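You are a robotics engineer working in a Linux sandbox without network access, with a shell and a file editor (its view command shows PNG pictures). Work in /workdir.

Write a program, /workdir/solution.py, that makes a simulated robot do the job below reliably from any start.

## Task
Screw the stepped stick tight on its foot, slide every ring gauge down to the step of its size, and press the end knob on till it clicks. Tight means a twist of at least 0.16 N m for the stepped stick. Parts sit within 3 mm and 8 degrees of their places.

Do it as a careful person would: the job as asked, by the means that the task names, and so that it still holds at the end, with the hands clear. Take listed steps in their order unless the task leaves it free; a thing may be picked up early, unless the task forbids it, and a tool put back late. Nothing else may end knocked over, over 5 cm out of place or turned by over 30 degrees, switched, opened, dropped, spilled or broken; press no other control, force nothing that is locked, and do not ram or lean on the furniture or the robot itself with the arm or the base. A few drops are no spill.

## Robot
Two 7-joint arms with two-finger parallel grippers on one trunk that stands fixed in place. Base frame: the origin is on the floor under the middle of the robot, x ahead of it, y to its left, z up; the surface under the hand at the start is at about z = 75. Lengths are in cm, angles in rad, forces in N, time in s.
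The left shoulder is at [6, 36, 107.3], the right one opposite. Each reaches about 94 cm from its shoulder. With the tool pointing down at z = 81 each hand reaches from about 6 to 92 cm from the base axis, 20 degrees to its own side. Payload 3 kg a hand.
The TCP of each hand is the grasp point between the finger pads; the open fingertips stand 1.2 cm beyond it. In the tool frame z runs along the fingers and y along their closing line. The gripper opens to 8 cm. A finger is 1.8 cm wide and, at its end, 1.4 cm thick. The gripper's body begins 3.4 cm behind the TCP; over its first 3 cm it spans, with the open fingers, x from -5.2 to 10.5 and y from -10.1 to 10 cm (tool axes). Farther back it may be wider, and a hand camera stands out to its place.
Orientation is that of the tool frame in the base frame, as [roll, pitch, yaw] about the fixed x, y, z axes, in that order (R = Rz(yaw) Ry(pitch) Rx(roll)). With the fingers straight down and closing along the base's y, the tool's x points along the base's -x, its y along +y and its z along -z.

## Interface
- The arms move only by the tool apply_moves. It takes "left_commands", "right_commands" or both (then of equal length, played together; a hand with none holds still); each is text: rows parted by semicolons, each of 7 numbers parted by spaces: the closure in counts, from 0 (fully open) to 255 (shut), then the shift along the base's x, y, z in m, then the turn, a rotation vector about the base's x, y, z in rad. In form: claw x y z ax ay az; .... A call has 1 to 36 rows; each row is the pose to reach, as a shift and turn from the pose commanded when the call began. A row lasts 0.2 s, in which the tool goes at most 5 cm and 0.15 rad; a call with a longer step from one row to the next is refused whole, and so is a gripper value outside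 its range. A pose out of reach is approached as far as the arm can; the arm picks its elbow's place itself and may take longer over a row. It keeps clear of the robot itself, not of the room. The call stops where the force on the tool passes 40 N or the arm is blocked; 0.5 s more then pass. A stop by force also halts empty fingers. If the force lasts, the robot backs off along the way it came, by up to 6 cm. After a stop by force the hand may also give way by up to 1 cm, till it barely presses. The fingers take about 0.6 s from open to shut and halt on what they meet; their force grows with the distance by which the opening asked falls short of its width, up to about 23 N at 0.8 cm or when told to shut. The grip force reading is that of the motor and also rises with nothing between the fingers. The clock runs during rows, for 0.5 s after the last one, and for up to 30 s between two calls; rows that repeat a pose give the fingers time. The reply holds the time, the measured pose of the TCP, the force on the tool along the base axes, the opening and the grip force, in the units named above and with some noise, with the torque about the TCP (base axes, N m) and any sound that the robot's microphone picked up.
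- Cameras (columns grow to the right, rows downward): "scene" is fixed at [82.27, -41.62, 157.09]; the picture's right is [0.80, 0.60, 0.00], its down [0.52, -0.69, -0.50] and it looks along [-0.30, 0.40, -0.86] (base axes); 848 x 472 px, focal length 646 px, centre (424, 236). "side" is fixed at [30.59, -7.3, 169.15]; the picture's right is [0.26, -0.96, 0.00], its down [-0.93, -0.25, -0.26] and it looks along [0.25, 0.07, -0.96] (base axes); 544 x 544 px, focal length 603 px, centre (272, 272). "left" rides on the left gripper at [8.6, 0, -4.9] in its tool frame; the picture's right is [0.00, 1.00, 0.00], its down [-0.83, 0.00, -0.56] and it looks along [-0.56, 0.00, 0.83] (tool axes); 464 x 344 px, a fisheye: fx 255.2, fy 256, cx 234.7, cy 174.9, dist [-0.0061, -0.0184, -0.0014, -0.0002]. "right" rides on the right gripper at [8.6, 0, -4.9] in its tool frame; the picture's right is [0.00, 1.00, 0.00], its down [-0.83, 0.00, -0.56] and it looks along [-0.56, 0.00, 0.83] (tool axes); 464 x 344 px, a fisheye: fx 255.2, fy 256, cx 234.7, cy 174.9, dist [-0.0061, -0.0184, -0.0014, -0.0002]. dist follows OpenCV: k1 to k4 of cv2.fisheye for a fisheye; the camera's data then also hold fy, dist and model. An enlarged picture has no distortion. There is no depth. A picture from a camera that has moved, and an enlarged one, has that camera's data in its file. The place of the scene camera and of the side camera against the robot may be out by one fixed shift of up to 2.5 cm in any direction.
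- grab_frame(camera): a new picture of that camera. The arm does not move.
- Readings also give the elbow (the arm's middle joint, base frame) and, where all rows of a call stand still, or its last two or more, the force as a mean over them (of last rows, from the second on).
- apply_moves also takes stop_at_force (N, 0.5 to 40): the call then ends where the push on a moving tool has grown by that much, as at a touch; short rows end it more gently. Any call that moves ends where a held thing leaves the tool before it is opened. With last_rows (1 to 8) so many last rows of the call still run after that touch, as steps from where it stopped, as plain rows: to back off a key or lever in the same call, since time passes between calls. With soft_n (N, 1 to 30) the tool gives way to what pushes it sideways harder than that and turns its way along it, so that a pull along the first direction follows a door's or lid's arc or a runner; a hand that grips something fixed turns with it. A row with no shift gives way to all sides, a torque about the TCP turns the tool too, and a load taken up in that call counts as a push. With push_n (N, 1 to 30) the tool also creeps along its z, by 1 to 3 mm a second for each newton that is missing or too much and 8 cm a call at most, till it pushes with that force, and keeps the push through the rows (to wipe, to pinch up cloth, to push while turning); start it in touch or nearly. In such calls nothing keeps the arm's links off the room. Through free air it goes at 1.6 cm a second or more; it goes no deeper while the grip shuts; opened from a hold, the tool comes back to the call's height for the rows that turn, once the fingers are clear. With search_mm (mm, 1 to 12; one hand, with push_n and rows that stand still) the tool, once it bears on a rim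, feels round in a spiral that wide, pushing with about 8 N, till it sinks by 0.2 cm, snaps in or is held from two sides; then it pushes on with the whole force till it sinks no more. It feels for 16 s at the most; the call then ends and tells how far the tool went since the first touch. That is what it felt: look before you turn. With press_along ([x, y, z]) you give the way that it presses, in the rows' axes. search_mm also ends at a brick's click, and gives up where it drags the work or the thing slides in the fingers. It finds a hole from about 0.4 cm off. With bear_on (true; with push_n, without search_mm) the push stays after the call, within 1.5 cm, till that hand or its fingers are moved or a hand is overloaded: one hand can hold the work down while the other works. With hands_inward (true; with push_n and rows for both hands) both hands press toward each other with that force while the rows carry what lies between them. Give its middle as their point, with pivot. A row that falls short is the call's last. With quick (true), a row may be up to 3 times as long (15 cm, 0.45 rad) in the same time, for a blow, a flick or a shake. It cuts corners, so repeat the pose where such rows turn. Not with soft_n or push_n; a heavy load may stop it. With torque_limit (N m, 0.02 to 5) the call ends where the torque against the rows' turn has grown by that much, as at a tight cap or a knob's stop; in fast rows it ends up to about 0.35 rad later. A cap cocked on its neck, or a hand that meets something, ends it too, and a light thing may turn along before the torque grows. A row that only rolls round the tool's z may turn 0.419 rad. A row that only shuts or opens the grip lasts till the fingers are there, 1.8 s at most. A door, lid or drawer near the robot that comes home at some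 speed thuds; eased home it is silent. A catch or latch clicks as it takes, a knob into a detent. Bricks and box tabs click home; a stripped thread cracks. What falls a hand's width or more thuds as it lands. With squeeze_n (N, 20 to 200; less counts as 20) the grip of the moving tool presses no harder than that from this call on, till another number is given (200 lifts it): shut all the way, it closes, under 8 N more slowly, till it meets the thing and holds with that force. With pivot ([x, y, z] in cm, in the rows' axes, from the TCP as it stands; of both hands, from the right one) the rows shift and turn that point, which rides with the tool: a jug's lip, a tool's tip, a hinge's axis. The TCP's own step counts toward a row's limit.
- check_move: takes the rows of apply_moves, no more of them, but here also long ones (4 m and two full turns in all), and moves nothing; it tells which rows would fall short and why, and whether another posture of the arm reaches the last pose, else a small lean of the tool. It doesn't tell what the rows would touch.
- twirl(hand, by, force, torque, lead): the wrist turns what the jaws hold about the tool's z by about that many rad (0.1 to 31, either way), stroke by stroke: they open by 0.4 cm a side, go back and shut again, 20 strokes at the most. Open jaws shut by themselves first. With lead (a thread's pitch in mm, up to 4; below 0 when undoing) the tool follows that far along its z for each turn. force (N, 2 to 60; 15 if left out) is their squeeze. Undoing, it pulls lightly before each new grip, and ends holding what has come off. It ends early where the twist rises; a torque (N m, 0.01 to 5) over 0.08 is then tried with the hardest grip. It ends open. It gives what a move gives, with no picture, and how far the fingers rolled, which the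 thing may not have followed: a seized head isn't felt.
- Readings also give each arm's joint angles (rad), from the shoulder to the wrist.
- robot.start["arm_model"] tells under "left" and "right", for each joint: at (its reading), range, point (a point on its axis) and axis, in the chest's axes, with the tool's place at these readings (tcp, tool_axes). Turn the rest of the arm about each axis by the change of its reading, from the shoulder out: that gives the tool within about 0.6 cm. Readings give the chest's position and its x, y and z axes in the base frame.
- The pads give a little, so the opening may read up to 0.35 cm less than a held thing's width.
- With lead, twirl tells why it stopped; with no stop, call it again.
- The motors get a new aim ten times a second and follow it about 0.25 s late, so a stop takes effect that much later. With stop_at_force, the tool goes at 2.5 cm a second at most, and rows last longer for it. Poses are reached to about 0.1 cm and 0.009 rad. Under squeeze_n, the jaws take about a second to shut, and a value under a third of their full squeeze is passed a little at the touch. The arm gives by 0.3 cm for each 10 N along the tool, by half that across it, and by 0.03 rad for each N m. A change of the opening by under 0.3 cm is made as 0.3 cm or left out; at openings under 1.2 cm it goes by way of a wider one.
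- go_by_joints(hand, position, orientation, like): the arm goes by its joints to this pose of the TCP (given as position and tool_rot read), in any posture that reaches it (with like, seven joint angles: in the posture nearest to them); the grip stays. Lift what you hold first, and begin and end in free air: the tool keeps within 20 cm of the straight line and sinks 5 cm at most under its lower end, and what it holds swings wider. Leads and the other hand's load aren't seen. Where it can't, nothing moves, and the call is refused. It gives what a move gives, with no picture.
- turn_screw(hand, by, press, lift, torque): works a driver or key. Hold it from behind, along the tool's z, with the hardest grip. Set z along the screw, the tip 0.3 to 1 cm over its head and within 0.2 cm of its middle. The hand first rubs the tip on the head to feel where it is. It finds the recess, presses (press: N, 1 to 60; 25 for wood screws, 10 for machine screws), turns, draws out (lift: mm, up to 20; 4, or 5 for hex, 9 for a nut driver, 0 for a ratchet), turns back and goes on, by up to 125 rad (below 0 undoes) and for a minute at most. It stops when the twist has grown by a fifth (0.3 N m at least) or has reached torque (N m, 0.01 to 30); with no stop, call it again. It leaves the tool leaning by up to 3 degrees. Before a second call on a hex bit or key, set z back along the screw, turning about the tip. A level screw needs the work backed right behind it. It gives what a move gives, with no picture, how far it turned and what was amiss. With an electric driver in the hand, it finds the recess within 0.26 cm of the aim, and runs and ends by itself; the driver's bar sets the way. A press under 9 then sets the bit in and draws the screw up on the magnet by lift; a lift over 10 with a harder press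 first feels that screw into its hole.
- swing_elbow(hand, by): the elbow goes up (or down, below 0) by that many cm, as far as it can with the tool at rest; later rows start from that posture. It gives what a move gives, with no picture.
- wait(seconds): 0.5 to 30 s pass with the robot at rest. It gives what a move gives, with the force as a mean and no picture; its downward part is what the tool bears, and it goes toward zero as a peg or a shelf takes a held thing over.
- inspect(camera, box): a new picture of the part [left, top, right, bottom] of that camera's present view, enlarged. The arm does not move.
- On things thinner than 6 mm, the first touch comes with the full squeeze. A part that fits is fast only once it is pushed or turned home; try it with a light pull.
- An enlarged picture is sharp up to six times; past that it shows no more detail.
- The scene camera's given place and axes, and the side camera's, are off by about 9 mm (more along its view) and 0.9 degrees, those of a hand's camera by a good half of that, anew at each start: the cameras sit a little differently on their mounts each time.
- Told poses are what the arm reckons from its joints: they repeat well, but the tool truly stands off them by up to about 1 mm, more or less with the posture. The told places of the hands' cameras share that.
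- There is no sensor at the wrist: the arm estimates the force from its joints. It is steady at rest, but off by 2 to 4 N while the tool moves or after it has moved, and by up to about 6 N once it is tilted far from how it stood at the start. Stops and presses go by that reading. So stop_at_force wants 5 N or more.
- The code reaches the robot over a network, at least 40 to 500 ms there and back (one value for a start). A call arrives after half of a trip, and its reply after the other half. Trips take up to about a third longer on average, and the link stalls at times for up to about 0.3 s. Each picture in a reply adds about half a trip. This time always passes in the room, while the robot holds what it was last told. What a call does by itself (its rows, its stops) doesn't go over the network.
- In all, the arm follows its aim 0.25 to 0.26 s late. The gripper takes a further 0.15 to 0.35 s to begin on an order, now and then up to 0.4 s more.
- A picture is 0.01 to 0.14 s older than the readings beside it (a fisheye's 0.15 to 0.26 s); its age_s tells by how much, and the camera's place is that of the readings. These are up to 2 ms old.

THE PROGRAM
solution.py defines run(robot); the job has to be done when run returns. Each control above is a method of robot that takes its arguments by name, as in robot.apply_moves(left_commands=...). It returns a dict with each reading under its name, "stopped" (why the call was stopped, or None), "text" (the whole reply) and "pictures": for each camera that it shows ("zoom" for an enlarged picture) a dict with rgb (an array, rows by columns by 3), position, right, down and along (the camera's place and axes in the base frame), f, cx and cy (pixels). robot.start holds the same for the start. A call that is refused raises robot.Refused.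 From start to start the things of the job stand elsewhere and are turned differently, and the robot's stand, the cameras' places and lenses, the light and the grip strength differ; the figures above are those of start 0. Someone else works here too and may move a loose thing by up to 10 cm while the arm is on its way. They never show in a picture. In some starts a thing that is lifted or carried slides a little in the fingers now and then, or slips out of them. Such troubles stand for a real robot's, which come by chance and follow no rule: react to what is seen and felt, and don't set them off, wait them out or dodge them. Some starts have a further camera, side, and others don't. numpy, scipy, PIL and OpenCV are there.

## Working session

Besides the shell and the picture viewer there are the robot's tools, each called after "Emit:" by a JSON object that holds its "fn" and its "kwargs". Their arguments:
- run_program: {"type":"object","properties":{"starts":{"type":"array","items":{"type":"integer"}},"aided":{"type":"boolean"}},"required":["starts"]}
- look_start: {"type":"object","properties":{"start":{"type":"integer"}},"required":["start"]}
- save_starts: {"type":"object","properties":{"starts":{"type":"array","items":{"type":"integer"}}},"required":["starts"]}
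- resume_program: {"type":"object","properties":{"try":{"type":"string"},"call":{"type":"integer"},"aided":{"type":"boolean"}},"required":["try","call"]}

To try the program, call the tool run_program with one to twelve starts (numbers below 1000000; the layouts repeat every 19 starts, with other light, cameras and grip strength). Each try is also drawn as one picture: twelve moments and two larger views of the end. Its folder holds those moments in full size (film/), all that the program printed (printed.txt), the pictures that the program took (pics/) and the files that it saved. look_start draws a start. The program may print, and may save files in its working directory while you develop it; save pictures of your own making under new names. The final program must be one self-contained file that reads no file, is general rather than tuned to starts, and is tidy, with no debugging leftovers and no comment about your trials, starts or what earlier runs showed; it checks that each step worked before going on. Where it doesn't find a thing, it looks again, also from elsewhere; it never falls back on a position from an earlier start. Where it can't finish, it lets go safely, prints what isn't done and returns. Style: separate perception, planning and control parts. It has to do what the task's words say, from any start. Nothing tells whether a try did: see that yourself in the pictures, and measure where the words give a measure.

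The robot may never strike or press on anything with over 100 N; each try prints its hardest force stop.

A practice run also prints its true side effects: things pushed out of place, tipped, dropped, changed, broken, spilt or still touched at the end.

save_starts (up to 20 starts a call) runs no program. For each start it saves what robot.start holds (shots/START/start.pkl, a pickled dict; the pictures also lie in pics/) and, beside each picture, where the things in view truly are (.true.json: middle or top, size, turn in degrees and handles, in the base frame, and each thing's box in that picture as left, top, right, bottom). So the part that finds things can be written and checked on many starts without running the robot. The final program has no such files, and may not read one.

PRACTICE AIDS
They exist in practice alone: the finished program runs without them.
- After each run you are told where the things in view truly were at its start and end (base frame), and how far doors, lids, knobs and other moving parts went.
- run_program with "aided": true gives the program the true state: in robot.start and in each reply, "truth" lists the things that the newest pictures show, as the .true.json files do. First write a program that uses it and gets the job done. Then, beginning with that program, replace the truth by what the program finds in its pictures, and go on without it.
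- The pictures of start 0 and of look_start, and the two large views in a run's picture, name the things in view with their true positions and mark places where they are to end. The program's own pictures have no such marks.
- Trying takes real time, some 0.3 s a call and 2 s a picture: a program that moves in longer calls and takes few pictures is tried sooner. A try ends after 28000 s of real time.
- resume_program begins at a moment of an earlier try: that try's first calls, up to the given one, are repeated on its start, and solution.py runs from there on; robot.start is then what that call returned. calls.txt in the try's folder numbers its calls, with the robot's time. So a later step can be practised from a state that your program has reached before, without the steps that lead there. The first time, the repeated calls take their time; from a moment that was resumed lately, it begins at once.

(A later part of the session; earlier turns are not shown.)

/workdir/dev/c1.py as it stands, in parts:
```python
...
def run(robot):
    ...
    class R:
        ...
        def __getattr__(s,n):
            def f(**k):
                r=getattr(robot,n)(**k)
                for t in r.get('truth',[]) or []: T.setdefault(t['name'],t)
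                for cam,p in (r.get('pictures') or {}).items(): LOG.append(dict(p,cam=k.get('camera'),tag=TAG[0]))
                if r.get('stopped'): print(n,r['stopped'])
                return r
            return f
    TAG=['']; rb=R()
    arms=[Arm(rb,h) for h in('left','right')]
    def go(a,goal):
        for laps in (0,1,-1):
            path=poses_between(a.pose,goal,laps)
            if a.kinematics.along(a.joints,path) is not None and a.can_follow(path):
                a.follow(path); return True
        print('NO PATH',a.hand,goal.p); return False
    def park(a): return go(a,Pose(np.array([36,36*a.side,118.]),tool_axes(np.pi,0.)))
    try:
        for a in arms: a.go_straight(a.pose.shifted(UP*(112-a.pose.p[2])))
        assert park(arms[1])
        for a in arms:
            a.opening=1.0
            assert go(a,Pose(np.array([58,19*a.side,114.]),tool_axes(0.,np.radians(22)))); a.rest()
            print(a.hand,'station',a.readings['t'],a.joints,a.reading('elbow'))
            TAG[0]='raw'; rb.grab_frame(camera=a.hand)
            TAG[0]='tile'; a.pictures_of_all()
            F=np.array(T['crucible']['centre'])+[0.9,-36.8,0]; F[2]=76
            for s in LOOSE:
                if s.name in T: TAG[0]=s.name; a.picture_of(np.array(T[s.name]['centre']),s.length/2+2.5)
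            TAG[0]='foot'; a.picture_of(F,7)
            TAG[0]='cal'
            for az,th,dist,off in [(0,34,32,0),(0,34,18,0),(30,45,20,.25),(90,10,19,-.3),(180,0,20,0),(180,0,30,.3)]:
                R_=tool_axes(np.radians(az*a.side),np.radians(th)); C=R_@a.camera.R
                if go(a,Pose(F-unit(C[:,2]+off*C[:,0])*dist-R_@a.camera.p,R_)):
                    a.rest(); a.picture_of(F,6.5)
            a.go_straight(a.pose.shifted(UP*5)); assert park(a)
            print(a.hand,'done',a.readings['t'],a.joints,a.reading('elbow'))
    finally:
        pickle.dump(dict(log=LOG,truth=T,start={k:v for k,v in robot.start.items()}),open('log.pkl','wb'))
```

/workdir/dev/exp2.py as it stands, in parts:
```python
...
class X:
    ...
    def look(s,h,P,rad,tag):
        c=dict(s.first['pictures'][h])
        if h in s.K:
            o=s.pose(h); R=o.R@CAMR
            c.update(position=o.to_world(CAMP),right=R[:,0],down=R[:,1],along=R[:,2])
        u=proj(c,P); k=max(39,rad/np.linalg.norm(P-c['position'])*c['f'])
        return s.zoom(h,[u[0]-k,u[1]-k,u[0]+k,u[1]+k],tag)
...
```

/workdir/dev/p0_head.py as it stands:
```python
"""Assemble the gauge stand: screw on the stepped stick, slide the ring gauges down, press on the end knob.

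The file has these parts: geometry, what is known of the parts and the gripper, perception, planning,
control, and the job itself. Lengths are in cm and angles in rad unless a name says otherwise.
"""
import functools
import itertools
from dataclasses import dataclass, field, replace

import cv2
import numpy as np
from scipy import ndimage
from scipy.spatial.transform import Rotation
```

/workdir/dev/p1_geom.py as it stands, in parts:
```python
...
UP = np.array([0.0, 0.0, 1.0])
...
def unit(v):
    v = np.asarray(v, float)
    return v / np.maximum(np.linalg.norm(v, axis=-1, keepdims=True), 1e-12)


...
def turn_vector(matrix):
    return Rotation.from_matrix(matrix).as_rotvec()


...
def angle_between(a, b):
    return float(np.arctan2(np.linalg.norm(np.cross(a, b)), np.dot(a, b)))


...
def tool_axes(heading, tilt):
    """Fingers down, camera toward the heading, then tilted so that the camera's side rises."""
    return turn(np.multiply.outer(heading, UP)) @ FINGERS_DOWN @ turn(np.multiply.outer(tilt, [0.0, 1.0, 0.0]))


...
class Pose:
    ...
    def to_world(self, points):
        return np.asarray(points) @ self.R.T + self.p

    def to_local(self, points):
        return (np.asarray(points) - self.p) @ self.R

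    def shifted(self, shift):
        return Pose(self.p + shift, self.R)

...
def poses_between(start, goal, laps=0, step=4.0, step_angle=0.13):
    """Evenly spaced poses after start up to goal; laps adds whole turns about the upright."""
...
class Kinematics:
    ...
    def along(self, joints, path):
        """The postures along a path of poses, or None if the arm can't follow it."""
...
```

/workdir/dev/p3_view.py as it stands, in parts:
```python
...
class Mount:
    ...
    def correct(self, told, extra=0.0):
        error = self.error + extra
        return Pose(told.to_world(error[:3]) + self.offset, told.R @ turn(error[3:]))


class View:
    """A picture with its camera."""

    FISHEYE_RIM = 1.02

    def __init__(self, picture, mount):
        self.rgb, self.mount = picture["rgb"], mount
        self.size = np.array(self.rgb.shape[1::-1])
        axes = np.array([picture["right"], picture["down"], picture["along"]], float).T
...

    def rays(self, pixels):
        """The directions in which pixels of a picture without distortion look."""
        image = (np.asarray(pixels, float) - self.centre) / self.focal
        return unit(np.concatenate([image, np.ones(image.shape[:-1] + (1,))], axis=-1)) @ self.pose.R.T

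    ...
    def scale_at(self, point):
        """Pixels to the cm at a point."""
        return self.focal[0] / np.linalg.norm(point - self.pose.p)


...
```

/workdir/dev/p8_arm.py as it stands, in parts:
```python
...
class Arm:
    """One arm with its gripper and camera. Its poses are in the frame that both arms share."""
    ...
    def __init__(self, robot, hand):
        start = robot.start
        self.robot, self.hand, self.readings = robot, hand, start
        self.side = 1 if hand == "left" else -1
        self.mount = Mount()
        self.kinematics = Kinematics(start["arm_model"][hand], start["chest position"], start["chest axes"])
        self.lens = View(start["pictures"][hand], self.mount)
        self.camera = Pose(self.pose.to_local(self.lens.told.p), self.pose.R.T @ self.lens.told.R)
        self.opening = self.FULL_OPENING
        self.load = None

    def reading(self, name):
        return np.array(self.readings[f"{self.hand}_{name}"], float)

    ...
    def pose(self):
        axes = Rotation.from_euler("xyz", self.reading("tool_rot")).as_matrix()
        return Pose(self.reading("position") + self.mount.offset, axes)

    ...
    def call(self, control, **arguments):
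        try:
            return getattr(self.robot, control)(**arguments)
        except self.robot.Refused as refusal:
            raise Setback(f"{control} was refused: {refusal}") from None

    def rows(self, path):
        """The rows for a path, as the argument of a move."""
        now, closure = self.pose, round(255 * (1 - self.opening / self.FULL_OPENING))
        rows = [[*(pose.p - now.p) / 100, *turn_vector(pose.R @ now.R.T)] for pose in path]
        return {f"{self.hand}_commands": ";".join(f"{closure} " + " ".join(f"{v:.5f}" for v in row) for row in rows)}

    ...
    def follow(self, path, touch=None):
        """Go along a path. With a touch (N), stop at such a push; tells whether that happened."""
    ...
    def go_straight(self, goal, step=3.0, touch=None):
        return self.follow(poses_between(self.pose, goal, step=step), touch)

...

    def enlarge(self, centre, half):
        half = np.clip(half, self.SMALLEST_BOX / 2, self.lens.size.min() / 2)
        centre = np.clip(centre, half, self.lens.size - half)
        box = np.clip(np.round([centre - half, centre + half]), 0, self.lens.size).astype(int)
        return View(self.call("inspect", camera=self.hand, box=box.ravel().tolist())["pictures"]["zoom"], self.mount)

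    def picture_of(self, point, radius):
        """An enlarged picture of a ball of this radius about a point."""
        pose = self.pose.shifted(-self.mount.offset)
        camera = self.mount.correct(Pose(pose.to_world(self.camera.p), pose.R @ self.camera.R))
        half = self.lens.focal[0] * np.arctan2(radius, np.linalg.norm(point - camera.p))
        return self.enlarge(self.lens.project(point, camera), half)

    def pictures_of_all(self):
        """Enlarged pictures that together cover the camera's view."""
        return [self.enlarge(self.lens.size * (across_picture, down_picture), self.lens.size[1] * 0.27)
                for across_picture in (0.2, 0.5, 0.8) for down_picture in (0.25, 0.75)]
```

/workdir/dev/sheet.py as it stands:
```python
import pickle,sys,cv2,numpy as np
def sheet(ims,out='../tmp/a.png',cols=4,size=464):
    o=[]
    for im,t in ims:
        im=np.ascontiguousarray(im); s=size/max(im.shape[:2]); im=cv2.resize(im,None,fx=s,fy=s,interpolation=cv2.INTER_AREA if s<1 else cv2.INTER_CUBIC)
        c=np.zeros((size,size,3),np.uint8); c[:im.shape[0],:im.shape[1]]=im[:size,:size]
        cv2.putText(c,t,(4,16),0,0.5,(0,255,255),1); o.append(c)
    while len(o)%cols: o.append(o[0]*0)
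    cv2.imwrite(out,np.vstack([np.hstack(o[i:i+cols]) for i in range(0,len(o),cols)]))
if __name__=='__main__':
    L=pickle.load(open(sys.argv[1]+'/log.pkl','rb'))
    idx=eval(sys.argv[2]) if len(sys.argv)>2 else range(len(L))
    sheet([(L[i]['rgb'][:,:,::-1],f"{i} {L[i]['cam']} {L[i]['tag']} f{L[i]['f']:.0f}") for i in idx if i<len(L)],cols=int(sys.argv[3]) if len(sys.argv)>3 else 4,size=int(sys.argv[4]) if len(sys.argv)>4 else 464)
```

View /workdir/tmp/a.png

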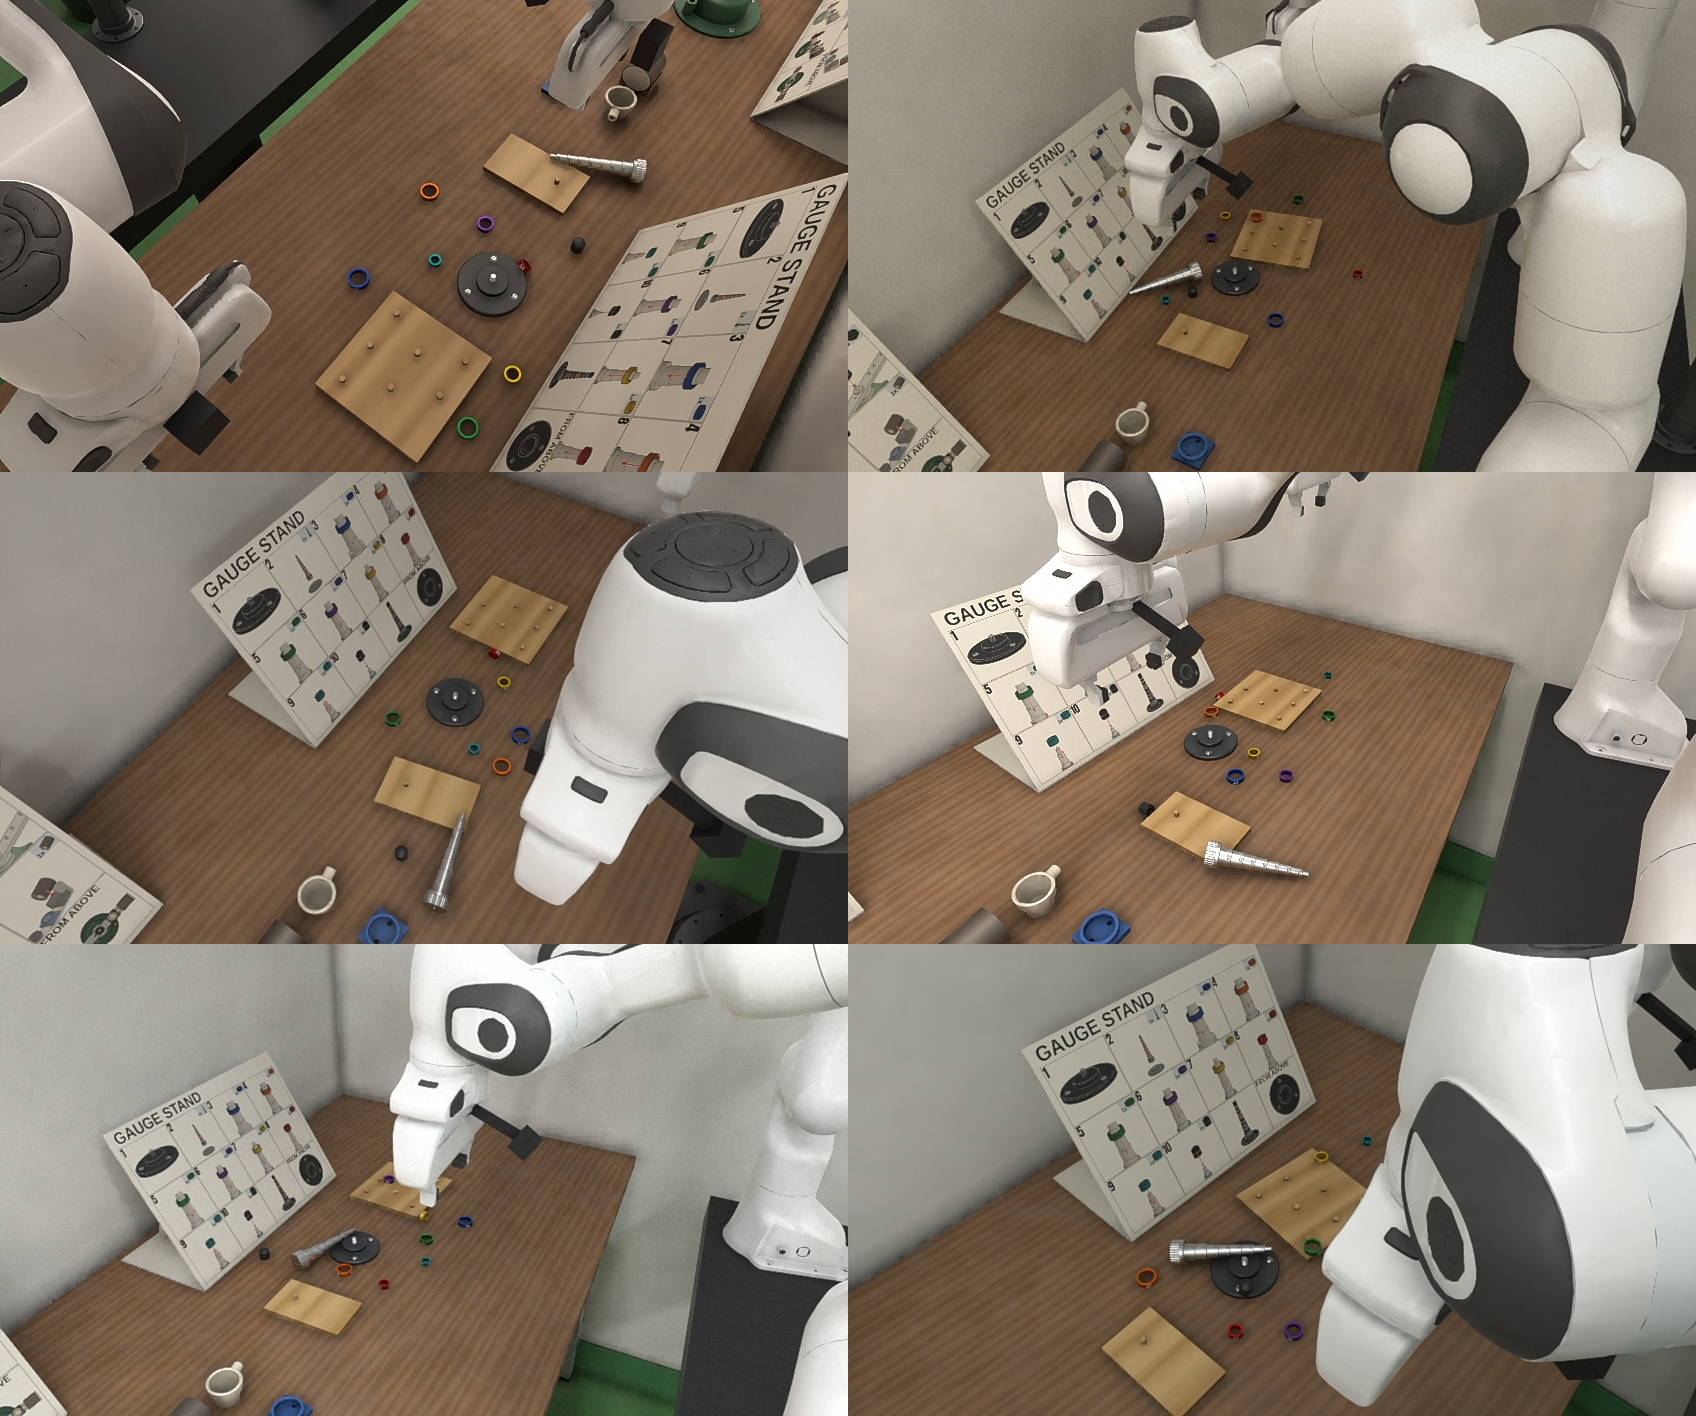

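View /workdir/runs/019_start0/film.png

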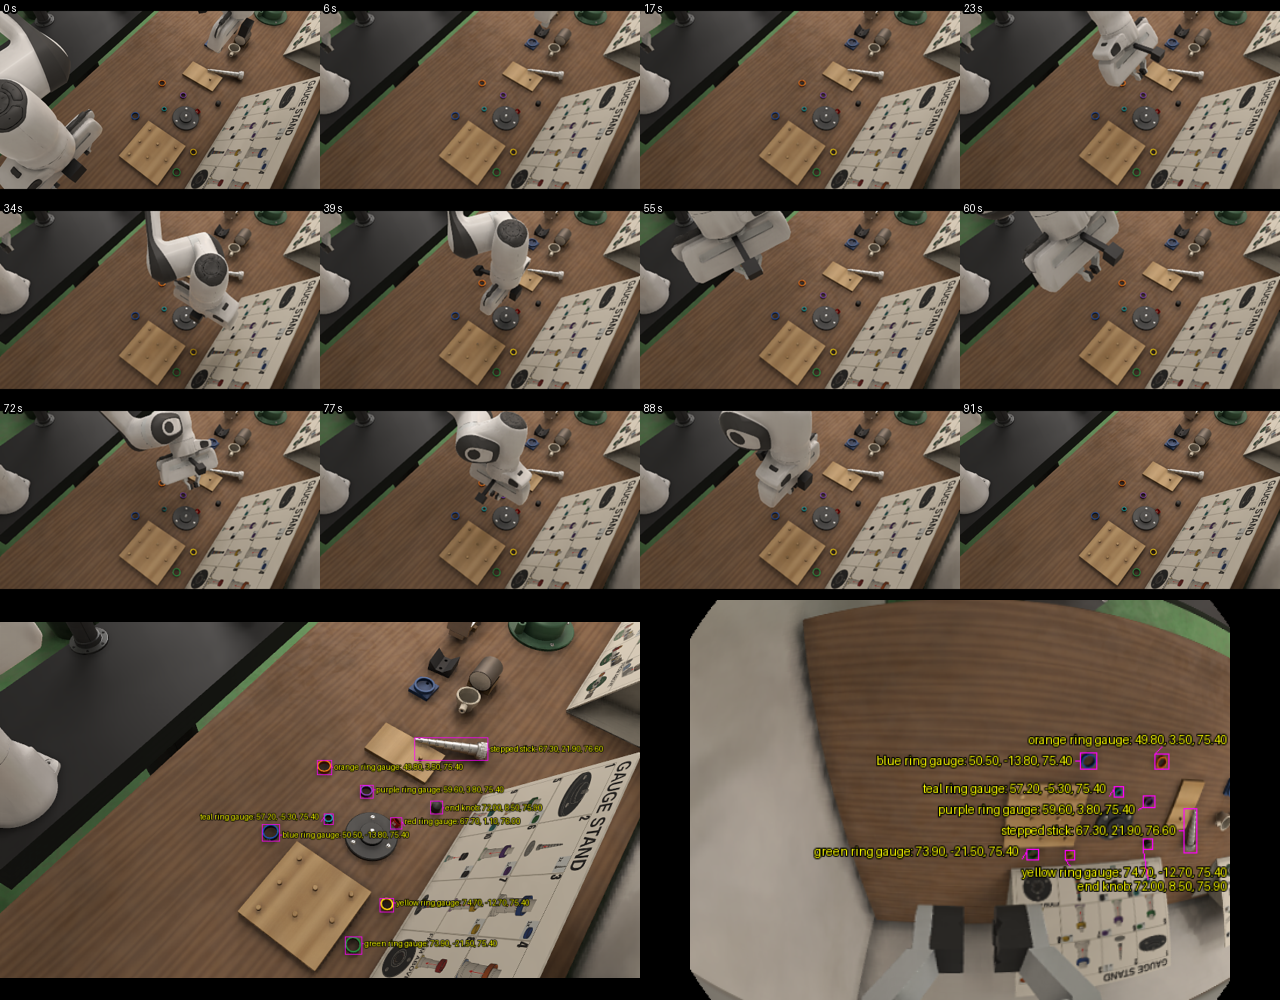

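```bash
cd /workdir/dev && sed -i "s|L=pickle.load(open(sys.argv\[1\]+'/log.pkl','rb'))|L=pickle.load(open(sys.argv[1]+'/log.pkl','rb')); L=L['log'] if isinstance(L,dict) else L|" sheet.py && python3 sheet.py ../runs/019_start0 "list(range(0,7))+[14,16]+list(range(23,30))" 4 400
cat > c0.py <<'E'

def run(robot):
    a=Arm(robot,'left'); b=Arm(robot,'right')
    for x in (a,b): x.go_straight(x.pose.shifted(UP*(112-x.pose.p[2])))
    b.go_straight(Pose(np.array([36,-36,118.]),tool_axes(np.pi,0.)))
    goal=Pose(np.array([58,19,114.]),tool_axes(0.,np.radians(22)))
    for laps in (0,1,-1):
        path=poses_between(a.pose,goal,laps); Q=a.kinematics.along(a.joints,path)
        print(laps,len(path),None if Q is None else Q[::4].round(2))
        if len(path)<36:
            r=a.rows(path); print(r['left_commands'][-200:]); print(robot.check_move(**r)['text'])
E
cat p0_head.py p1_geom.py p2_parts.py p3_view.py p4_colour.py p5_fit.py p8_arm.py c0.py > ../solution.py
```

```text
(no output)
```

View /workdir/tmp/a.png

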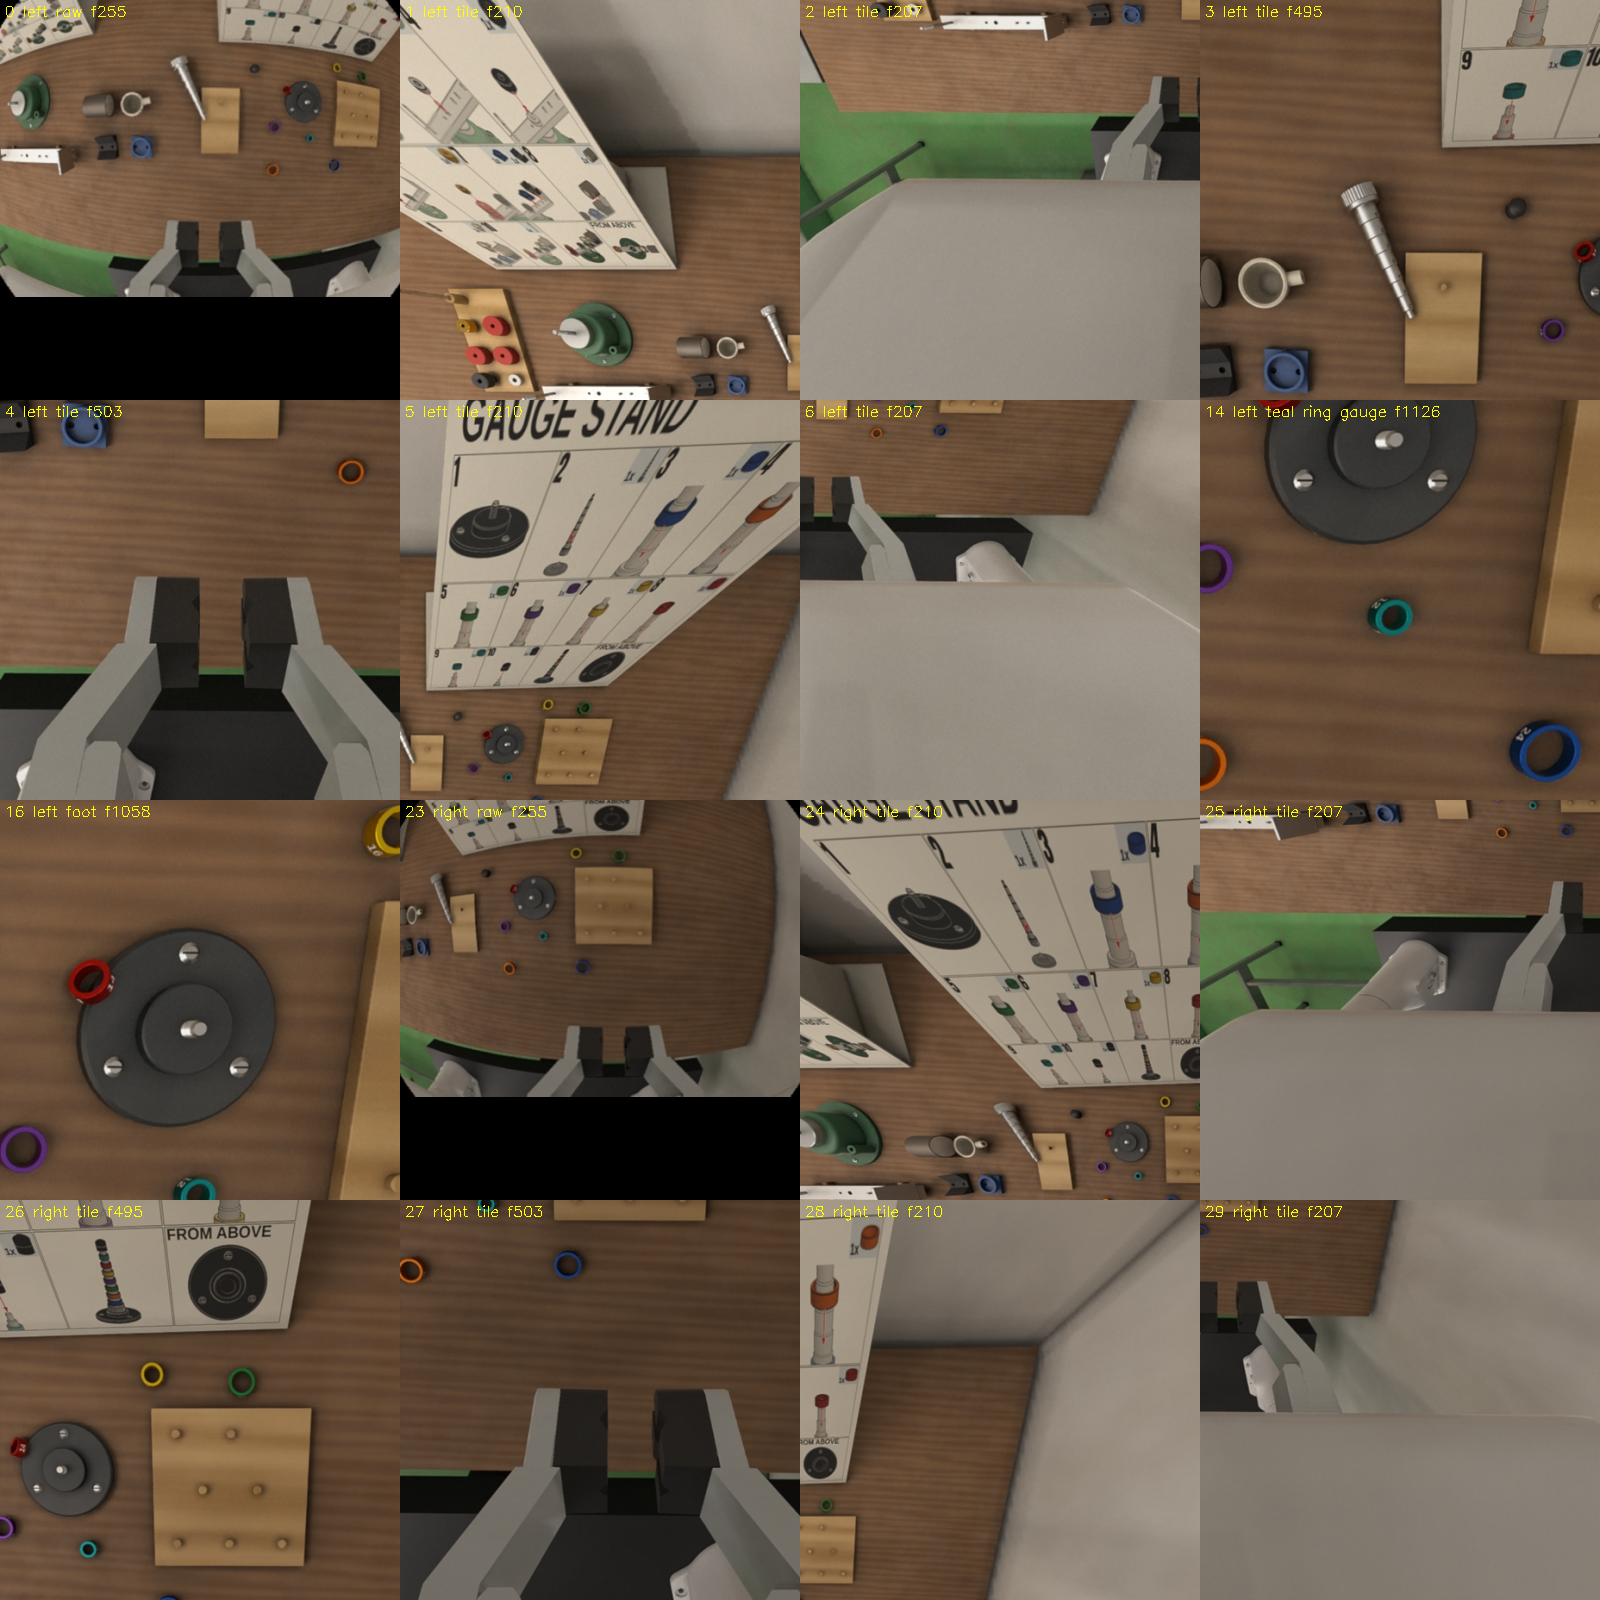

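Emit:
{"fn": "run_program", "kwargs": {"starts": [1], "aided": true}}

```text
start 1: the program ran to its end; ended at 6 s after 5 calls; force stops 0; side effects: none; picture: runs/020_start1/film.png
truly, at the start (base frame, cm): blue ring gauge middle [69.0, 5.2, 76.4], turned -167.0 degrees; orange ring gauge middle [49.8, 16.7, 75.4], turned -151.0 degrees; green ring gauge middle [76.4, 19.1, 75.4], turned -10.0 degrees; purple ring gauge middle [76.3, -9.0, 75.4], turned -153.0 degrees; yellow ring gauge middle [79.6, -19.8, 75.4], turned -141.0 degrees; red ring gauge middle [77.4, 13.6, 75.4], turned 155.0 degrees; teal ring gauge middle [65.2, -25.5, 75.4], turned -172.0 degrees; stepped stick middle [62.1, 12.2, 76.2], turned -85.0 degrees; end knob middle [50.2, 29.9, 75.9], turned 27.0 degrees; stick board middle [63.5, 23.5, 76.0], turned -90.0 degrees; crucible carriage middle [55.0, 43.0, 75.9], turned -93.0 degrees; crucible middle [64.6, 43.3, 76.8], turned -80.0 degrees; gauge board middle [63.5, -10.5, 75.8], turned -90.0 degrees; plaster flask middle [64.5, 52.0, 78.3], turned -90.0 degrees; flask cradle middle [55.0, 51.5, 76.3], turned -86.0 degrees; flask chock middle [64.5, 52.0, 76.2], turned -90.0 degrees
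truly, at the end (base frame, cm): blue ring gauge middle [69.0, 5.2, 76.4], turned -167.0 degrees; orange ring gauge middle [49.8, 16.7, 75.4], turned -151.0 degrees; green ring gauge middle [76.4, 19.1, 75.4], turned -10.0 degrees; purple ring gauge middle [76.3, -9.0, 75.4], turned -153.0 degrees; yellow ring gauge middle [79.6, -19.8, 75.4], turned -141.0 degrees; red ring gauge middle [77.4, 13.6, 75.4], turned 155.0 degrees; teal ring gauge middle [65.2, -25.5, 75.4], turned -172.0 degrees; stepped stick middle [62.1, 12.2, 76.2], turned -85.0 degrees; end knob middle [50.2, 29.9, 75.9], turned 27.0 degrees; stick board middle [63.5, 23.5, 76.0], turned -90.0 degrees; crucible middle [64.6, 43.3, 76.8], turned -80.0 degrees; crucible carriage middle [55.0, 43.0, 75.9], turned -93.0 degrees; plaster flask middle [64.5, 52.0, 78.3], turned -90.0 degrees; flask cradle middle [55.0, 51.5, 76.3], turned -86.0 degrees; flask chock middle [64.5, 52.0, 76.2], turned -90.0 degrees
0 28 None
-0.06616 0.01821 -0.47889 -0.08061 2.76706;0 0.00845 -0.06881 0.01894 -0.51764 -0.05756 2.87330;0 0.00877 -0.07145 0.01967 -0.55779 -0.03057 2.97871;0 0.00910 -0.07410 0.02040 -0.59931 0.00074 3.08319
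left hand would fall short: row 24, 25, 26, 27, 28 (row 24: joint 2, 7 at its end (1 is at the shoulder); short by 0.2 cm and 0.087 rad; another posture of the arm reaches the last pose)
1 76 None
-1 28 [[ 0.14 -0.12  0.05  2.08  0.    1.17  0.08]
 [ 0.17 -0.14  0.04  2.11 -0.01  1.1  -0.34]
 [ 0.21 -0.16  0.03  2.14 -0.03  1.04 -0.76]
 [ 0.25 -0.18  0.01  2.17 -0.05  0.98 -1.17]
 [ 0.29 -0.19 -0.01  2.19 -0.08  0.92 -1.58]
 [ 0.33 -0.21 -0.03  2.22 -0.12  0.86 -1.98]
 [ 0.38 -0.22 -0.05  2.24 -0.17  0.8  -2.38]]
-0.06616 0.01821 0.47935 -0.08220 -2.76820;0 0.00845 -0.06881 0.01894 0.51804 -0.05913 -2.87451;0 0.00877 -0.07145 0.01967 0.55813 -0.03210 -2.98000;0 0.00910 -0.07410 0.02040 -0.59931 0.00074 3.08319
left hand would fall short: row 28 (row 28: joint 2, 7 at its end (1 is at the shoulder); short by 0.2 cm and 0.541 rad; another posture of the arm reaches the last pose)
```

```bash
cd /workdir/dev && python3 - <<'E'
import re
s=open('p3_view.py').read()
a=s.index('class View:'); b=s.index('    def rays(self')
s=s[:a]+'''def camera_pose(picture):
    axes = np.array([picture["right"], picture["down"], picture["along"]], float).T
    return Pose(np.array(picture["position"], float), Rotation.from_matrix(axes).as_matrix())


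class View:
    """A picture without distortion, and its camera."""

    def __init__(self, rgb, told, focal, centre, mount):
        self.rgb, self.told, self.focal, self.mount = rgb, told, focal, mount
        self.centre = np.array(centre, float) - 0.5
        self.size = np.array(rgb.shape[1::-1])
        self.maps = {}

    @property
    def pose(self):
        return self.mount.correct(self.told)

    def project(self, points, pose=None):
        local = (pose or self.pose).to_local(points)
        flat, depth = local[..., :2], local[..., 2:]
        return np.where(depth > 0.5, flat / np.maximum(depth, 0.5), 50.0) * self.focal + self.centre

'''+s[b:]
s=s.replace('''        """The directions in which pixels of a picture without distortion look."""\n''','')
s=s.replace('self.focal[0] / np.linalg.norm(point - self.pose.p)','self.focal / self.pose.to_local(point)[2]')
open('p3_view.py','w').write(s)
s=open('p8_arm.py').read()
s=s.replace('''        self.lens = View(start["pictures"][hand], self.mount)
        self.camera = Pose(self.pose.to_local(self.lens.told.p), self.pose.R.T @ self.lens.told.R)
''','''        self.lens = start["pictures"][hand]
        camera = camera_pose(self.lens)
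        self.camera = Pose(self.pose.to_local(camera.p), self.pose.R.T @ camera.R)
''')
s=s.replace('''        rows = [[*(pose.p - now.p) / 100, *turn_vector(pose.R @ now.R.T)] for pose in path]
''','''        rows, last = [], np.zeros(3)
        for pose in path:
            short = turn_vector(pose.R @ now.R.T)
            last = min(short, short - 2 * np.pi * unit(short), key=lambda vector: np.linalg.norm(vector - last))
            rows.append([*(pose.p - now.p) / 100, *last])
''')
a=s.index('    def enlarge(')
s=s[:a]+'''    def picture_of(self, point, radius):
        """An enlarged picture of a ball of this radius about a point."""
        pose, lens = self.pose.shifted(-self.mount.offset), self.lens
        local = self.mount.correct(Pose(pose.to_world(self.camera.p), pose.R @ self.camera.R)).to_local(point)
        size = np.array(lens["rgb"].shape[1::-1])
        half = np.clip(lens["f"] * np.arctan2(radius, np.linalg.norm(local)), self.SMALLEST_BOX / 2, size.min() / 2)
        centre = (lens["cx"], lens["cy"]) + lens["f"] * angle_between(local, UP) * unit(local[:2])
        centre = np.clip(centre, half, size - half)
        box = np.clip(np.round([centre - half, centre + half]), 0, size).astype(int).ravel().tolist()
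        zoom = self.call("inspect", camera=self.hand, box=box)["pictures"]["zoom"]
        return View(zoom["rgb"], camera_pose(zoom), zoom["f"], (zoom["cx"], zoom["cy"]), self.mount)
'''
open('p8_arm.py','w').write(s)
s=open('c1.py').read()
s=s.replace("a.follow(path); return True","Q=a.kinematics.along(a.joints,path); a.follow(path); QL.append((a.hand,TAG[0],Q,a.joints,a.reading('elbow'),path)); return True")
s=s.replace("TAG=['']","QL=[]; TAG=['']").replace("log=LOG,","log=LOG,ql=[(h,t,Q,q,e,[(p.p,p.R) for p in P]) for h,t,Q,q,e,P in QL],")
s=s.replace("[36,36*a.side,118.]","[42,36*a.side,118.]").replace("a.opening=1.0","a.opening=0.0").replace("114.]),tool_axes(0.,np.radians(22))","115.]),tool_axes(0.,np.radians(24))")
s=s.replace("""            TAG[0]='raw'; rb.grab_frame(camera=a.hand)
            TAG[0]='tile'; a.pictures_of_all()
""","""            TAG[0]='wide'; a.picture_of(np.array([58,19*a.side,75.]),50)
            TAG[0]='tile'
            for x in (48,77):
                for y in (-14,14): a.picture_of(np.array([x,19*a.side+y,75.]),15)
""").replace("            print(a.hand,'station',a.readings['t'],a.joints,a.reading('elbow'))\n","").replace("a.readings['t'],a.joints,a.reading('elbow'))","a.reading('elbow'))")
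s=s.replace("            a.go_straight(a.pose.shifted(UP*5)); assert park(a)","            a.go_straight(a.pose.shifted(UP*5))\n            if a.side>0: assert park(a)")
open('c1.py','w').write(s)
E
cat p0_head.py p1_geom.py p2_parts.py p3_view.py p4_colour.py p5_fit.py p8_arm.py c1.py > ../solution.py && python3 -m py_compile ../solution.py
```

```text
(no output)
```

Emit:
{"fn": "run_program", "kwargs": {"starts": [1,2,6,14], "aided": true}}

```text
start 1: the program ran to its end; ended at 86 s after 94 calls; force stops 0; side effects: none; picture: runs/021_start1/film.png
truly, at the start (base frame, cm): blue ring gauge middle [69.0, 5.2, 76.4], turned -167.0 degrees; orange ring gauge middle [49.8, 16.7, 75.4], turned -151.0 degrees; green ring gauge middle [76.4, 19.1, 75.4], turned -10.0 degrees; purple ring gauge middle [76.3, -9.0, 75.4], turned -153.0 degrees; yellow ring gauge middle [79.6, -19.8, 75.4], turned -141.0 degrees; red ring gauge middle [77.4, 13.6, 75.4], turned 155.0 degrees; teal ring gauge middle [65.2, -25.5, 75.4], turned -172.0 degrees; stepped stick middle [62.1, 12.2, 76.2], turned -85.0 degrees; end knob middle [50.2, 29.9, 75.9], turned 27.0 degrees; stick board middle [63.5, 23.5, 76.0], turned -90.0 degrees; crucible carriage middle [55.0, 43.0, 75.9], turned -93.0 degrees; crucible middle [64.6, 43.3, 76.8], turned -80.0 degrees; gauge board middle [63.5, -10.5, 75.8], turned -90.0 degrees; plaster flask middle [64.5, 52.0, 78.3], turned -90.0 degrees; flask cradle middle [55.0, 51.5, 76.3], turned -86.0 degrees; flask chock middle [64.5, 52.0, 76.2], turned -90.0 degrees
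truly, at the end (base frame, cm): blue ring gauge middle [69.0, 5.2, 76.4], turned -167.0 degrees; orange ring gauge middle [49.8, 16.7, 75.4], turned -151.0 degrees; green ring gauge middle [76.4, 19.1, 75.4], turned -10.0 degrees; purple ring gauge middle [76.3, -9.0, 75.4], turned -153.0 degrees; yellow ring gauge middle [79.6, -19.8, 75.4], turned -141.0 degrees; red ring gauge middle [77.4, 13.6, 75.4], turned 155.0 degrees; teal ring gauge middle [65.2, -25.5, 75.4], turned -172.0 degrees; stepped stick middle [62.1, 12.2, 76.2], turned -85.0 degrees; end knob middle [50.2, 29.9, 75.9], turned 27.0 degrees; gauge board middle [63.5, -10.5, 75.8], turned -90.0 degrees; stick board middle [63.5, 23.5, 76.0], turned -90.0 degrees; gauge leaflet middle [92.3, 9.7, 88.3], turned -90.0 degrees; crucible carriage middle [55.0, 43.0, 75.9], turned -93.0 degrees
left done [ -5.01  45.3  136.61]
right done [ 17.29 -22.71 134.91]

start 2: the program ran to its end; ended at 91 s after 94 calls; force stops 0; side effects: none; picture: runs/021_start2/film.png
truly, at the start (base frame, cm): blue ring gauge middle [48.9, 3.9, 75.4], turned -106.0 degrees; orange ring gauge middle [63.9, -21.1, 76.4], turned 163.0 degrees; green ring gauge middle [58.3, -31.8, 75.4], turned -121.0 degrees; purple ring gauge middle [70.2, -12.3, 75.4], turned 136.0 degrees; yellow ring gauge middle [70.7, -19.9, 75.4], turned 144.0 degrees; red ring gauge middle [38.9, -13.5, 75.4], turned -41.0 degrees; teal ring gauge middle [69.7, 7.3, 75.4], turned 27.0 degrees; stepped stick middle [72.0, 3.5, 76.2], turned 97.0 degrees; end knob middle [65.9, 3.7, 75.9], turned -160.0 degrees; stick board middle [58.5, 13.5, 76.0], turned -90.0 degrees; crucible middle [59.6, 33.3, 76.8], turned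 -80.0 degrees; gauge leaflet middle [87.0, 0.6, 88.3], turned -89.0 degrees; crucible carriage middle [50.0, 33.0, 75.9], turned -93.0 degrees; gauge board middle [57.3, -17.3, 75.8], turned -80.0 degrees; plaster flask middle [59.5, 42.0, 78.3], turned -90.0 degrees; flask chock middle [59.5, 42.0, 76.2], turned -90.0 degrees
truly, at the end (base frame, cm): blue ring gauge middle [48.9, 3.9, 75.4], turned -106.0 degrees; orange ring gauge middle [63.9, -21.1, 76.4], turned 163.0 degrees; green ring gauge middle [58.3, -31.8, 75.4], turned -121.0 degrees; purple ring gauge middle [70.2, -12.3, 75.4], turned 136.0 degrees; yellow ring gauge middle [70.7, -19.9, 75.4], turned 144.0 degrees; red ring gauge middle [38.9, -13.5, 75.4], turned -41.0 degrees; teal ring gauge middle [69.7, 7.3, 75.4], turned 27.0 degrees; stepped stick middle [72.0, 3.5, 76.2], turned 97.0 degrees; end knob middle [65.9, 3.7, 75.9], turned -160.0 degrees; gauge board middle [57.3, -17.3, 75.8], turned -80.0 degrees; stick board middle [58.5, 13.5, 76.0], turned -90.0 degrees; gauge leaflet middle [87.0, 0.6, 88.3], turned -89.0 degrees; flask cradle middle [50.0, 41.5, 76.3], turned -86.0 degrees; crucible carriage middle [50.0, 33.0, 75.9], turned -93.0 degrees; plaster flask middle [59.5, 42.0, 78.3], turned -90.0 degrees; crucible middle [59.6, 33.3, 76.8], turned -80.0 degrees
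left done [ -5.29  44.49 136.81]
right done [ 13.9  -31.7  138.71]

start 6: the program ran to its end; ended at 99 s after 94 calls; force stops 0; side effects: none; picture: runs/021_start6/film.png
truly, at the start (base frame, cm): blue ring gauge middle [58.3, 6.8, 75.4], turned -35.0 degrees; orange ring gauge middle [58.2, 13.4, 75.4], turned -80.0 degrees; green ring gauge middle [77.3, 14.8, 75.4], turned -111.0 degrees; purple ring gauge middle [49.6, 4.7, 75.4], turned 177.0 degrees; yellow ring gauge middle [65.3, -1.0, 75.4], turned -29.0 degrees; red ring gauge middle [69.6, -5.4, 75.9], turned 2.0 degrees; teal ring gauge middle [63.4, 12.9, 75.4], turned -29.0 degrees; stepped stick middle [57.6, 30.3, 76.6], turned -77.0 degrees; end knob middle [63.8, 32.9, 75.9], turned -40.0 degrees; crucible carriage middle [60.0, 43.0, 75.9], turned -93.0 degrees; stick board middle [65.5, 23.2, 76.0], turned -79.0 degrees; gauge board middle [71.3, -14.6, 75.8], turned -91.0 degrees; flask cradle middle [60.0, 51.5, 76.3], turned -86.0 degrees; crucible middle [69.6, 43.3, 76.8], turned -80.0 degrees; plaster flask middle [69.5, 52.0, 78.3], turned -90.0 degrees
truly, at the end (base frame, cm): blue ring gauge middle [58.3, 6.8, 75.4], turned -35.0 degrees; orange ring gauge middle [58.2, 13.4, 75.4], turned -80.0 degrees; green ring gauge middle [77.3, 14.8, 75.4], turned -111.0 degrees; purple ring gauge middle [49.6, 4.7, 75.4], turned 177.0 degrees; yellow ring gauge middle [65.3, -1.0, 75.4], turned -29.0 degrees; red ring gauge middle [69.6, -5.4, 75.9], turned 2.0 degrees; teal ring gauge middle [63.4, 12.9, 75.4], turned -29.0 degrees; stepped stick middle [57.6, 30.3, 76.6], turned -77.0 degrees; end knob middle [63.8, 32.9, 75.9], turned -40.0 degrees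; gauge board middle [71.3, -14.6, 75.8], turned -91.0 degrees; gauge leaflet middle [93.7, 4.4, 88.3], turned -92.0 degrees; stick board middle [65.5, 23.2, 76.0], turned -79.0 degrees
left done [ -2.79  52.62 133.98]
right done [ 19.1  -17.89 131.09]

start 14: the program ran to its end; ended at 80 s after 90 calls; force stops 0; side effects: none; picture: runs/021_start14/film.png
truly, at the start (base frame, cm): blue ring gauge middle [59.9, -15.1, 75.4], turned -137.0 degrees; orange ring gauge middle [73.8, 8.1, 75.4], turned 38.0 degrees; green ring gauge middle [64.4, -6.5, 75.4], turned -60.0 degrees; purple ring gauge middle [79.9, -21.3, 76.4], turned -50.0 degrees; yellow ring gauge middle [67.7, -12.5, 76.0], turned 78.0 degrees; red ring gauge middle [65.7, 8.4, 75.4], turned 36.0 degrees; teal ring gauge middle [61.8, -0.4, 75.4], turned -94.0 degrees; stepped stick middle [79.5, 4.6, 76.7], turned -20.0 degrees; end knob middle [89.0, 10.6, 75.9], turned -109.0 degrees; gauge board middle [76.4, -20.5, 75.8], turned -94.0 degrees; crucible carriage middle [65.0, 38.0, 75.9], turned -93.0 degrees; stick board middle [73.5, 18.5, 76.0], turned -90.0 degrees; flask cradle middle [65.0, 46.5, 76.3], turned -86.0 degrees; crucible middle [74.6, 38.3, 76.8], turned -80.0 degrees
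truly, at the end (base frame, cm): blue ring gauge middle [59.9, -15.1, 75.4], turned -137.0 degrees; orange ring gauge middle [73.8, 8.1, 75.4], turned 38.0 degrees; green ring gauge middle [64.4, -6.5, 75.4], turned -60.0 degrees; purple ring gauge middle [79.9, -21.3, 76.4], turned -50.0 degrees; yellow ring gauge middle [67.7, -12.5, 76.0], turned 78.0 degrees; red ring gauge middle [65.7, 8.4, 75.4], turned 36.0 degrees; teal ring gauge middle [61.8, -0.4, 75.4], turned -94.0 degrees; stepped stick middle [79.5, 4.6, 76.7], turned -20.0 degrees; end knob middle [89.0, 10.6, 75.9], turned -109.0 degrees; gauge board middle [76.4, -20.5, 75.8], turned -94.0 degrees; stick board middle [73.5, 18.5, 76.0], turned -90.0 degrees; gauge leaflet middle [101.7, 1.8, 88.3], turned -91.0 degrees
NO PATH left [80.96889633  1.64071489 86.82559351]
left done [ -2.8   52.59 134.  ]
right done [ 22.69 -19.5  129.9 ]
```

```bash
cd /workdir/dev; python3 sheet.py ../runs/021_start14 "list(range(0,5))+[5,13,14,15,17,18,20]+list(range(21,25))" 4 400
```

```text
(no output)
```

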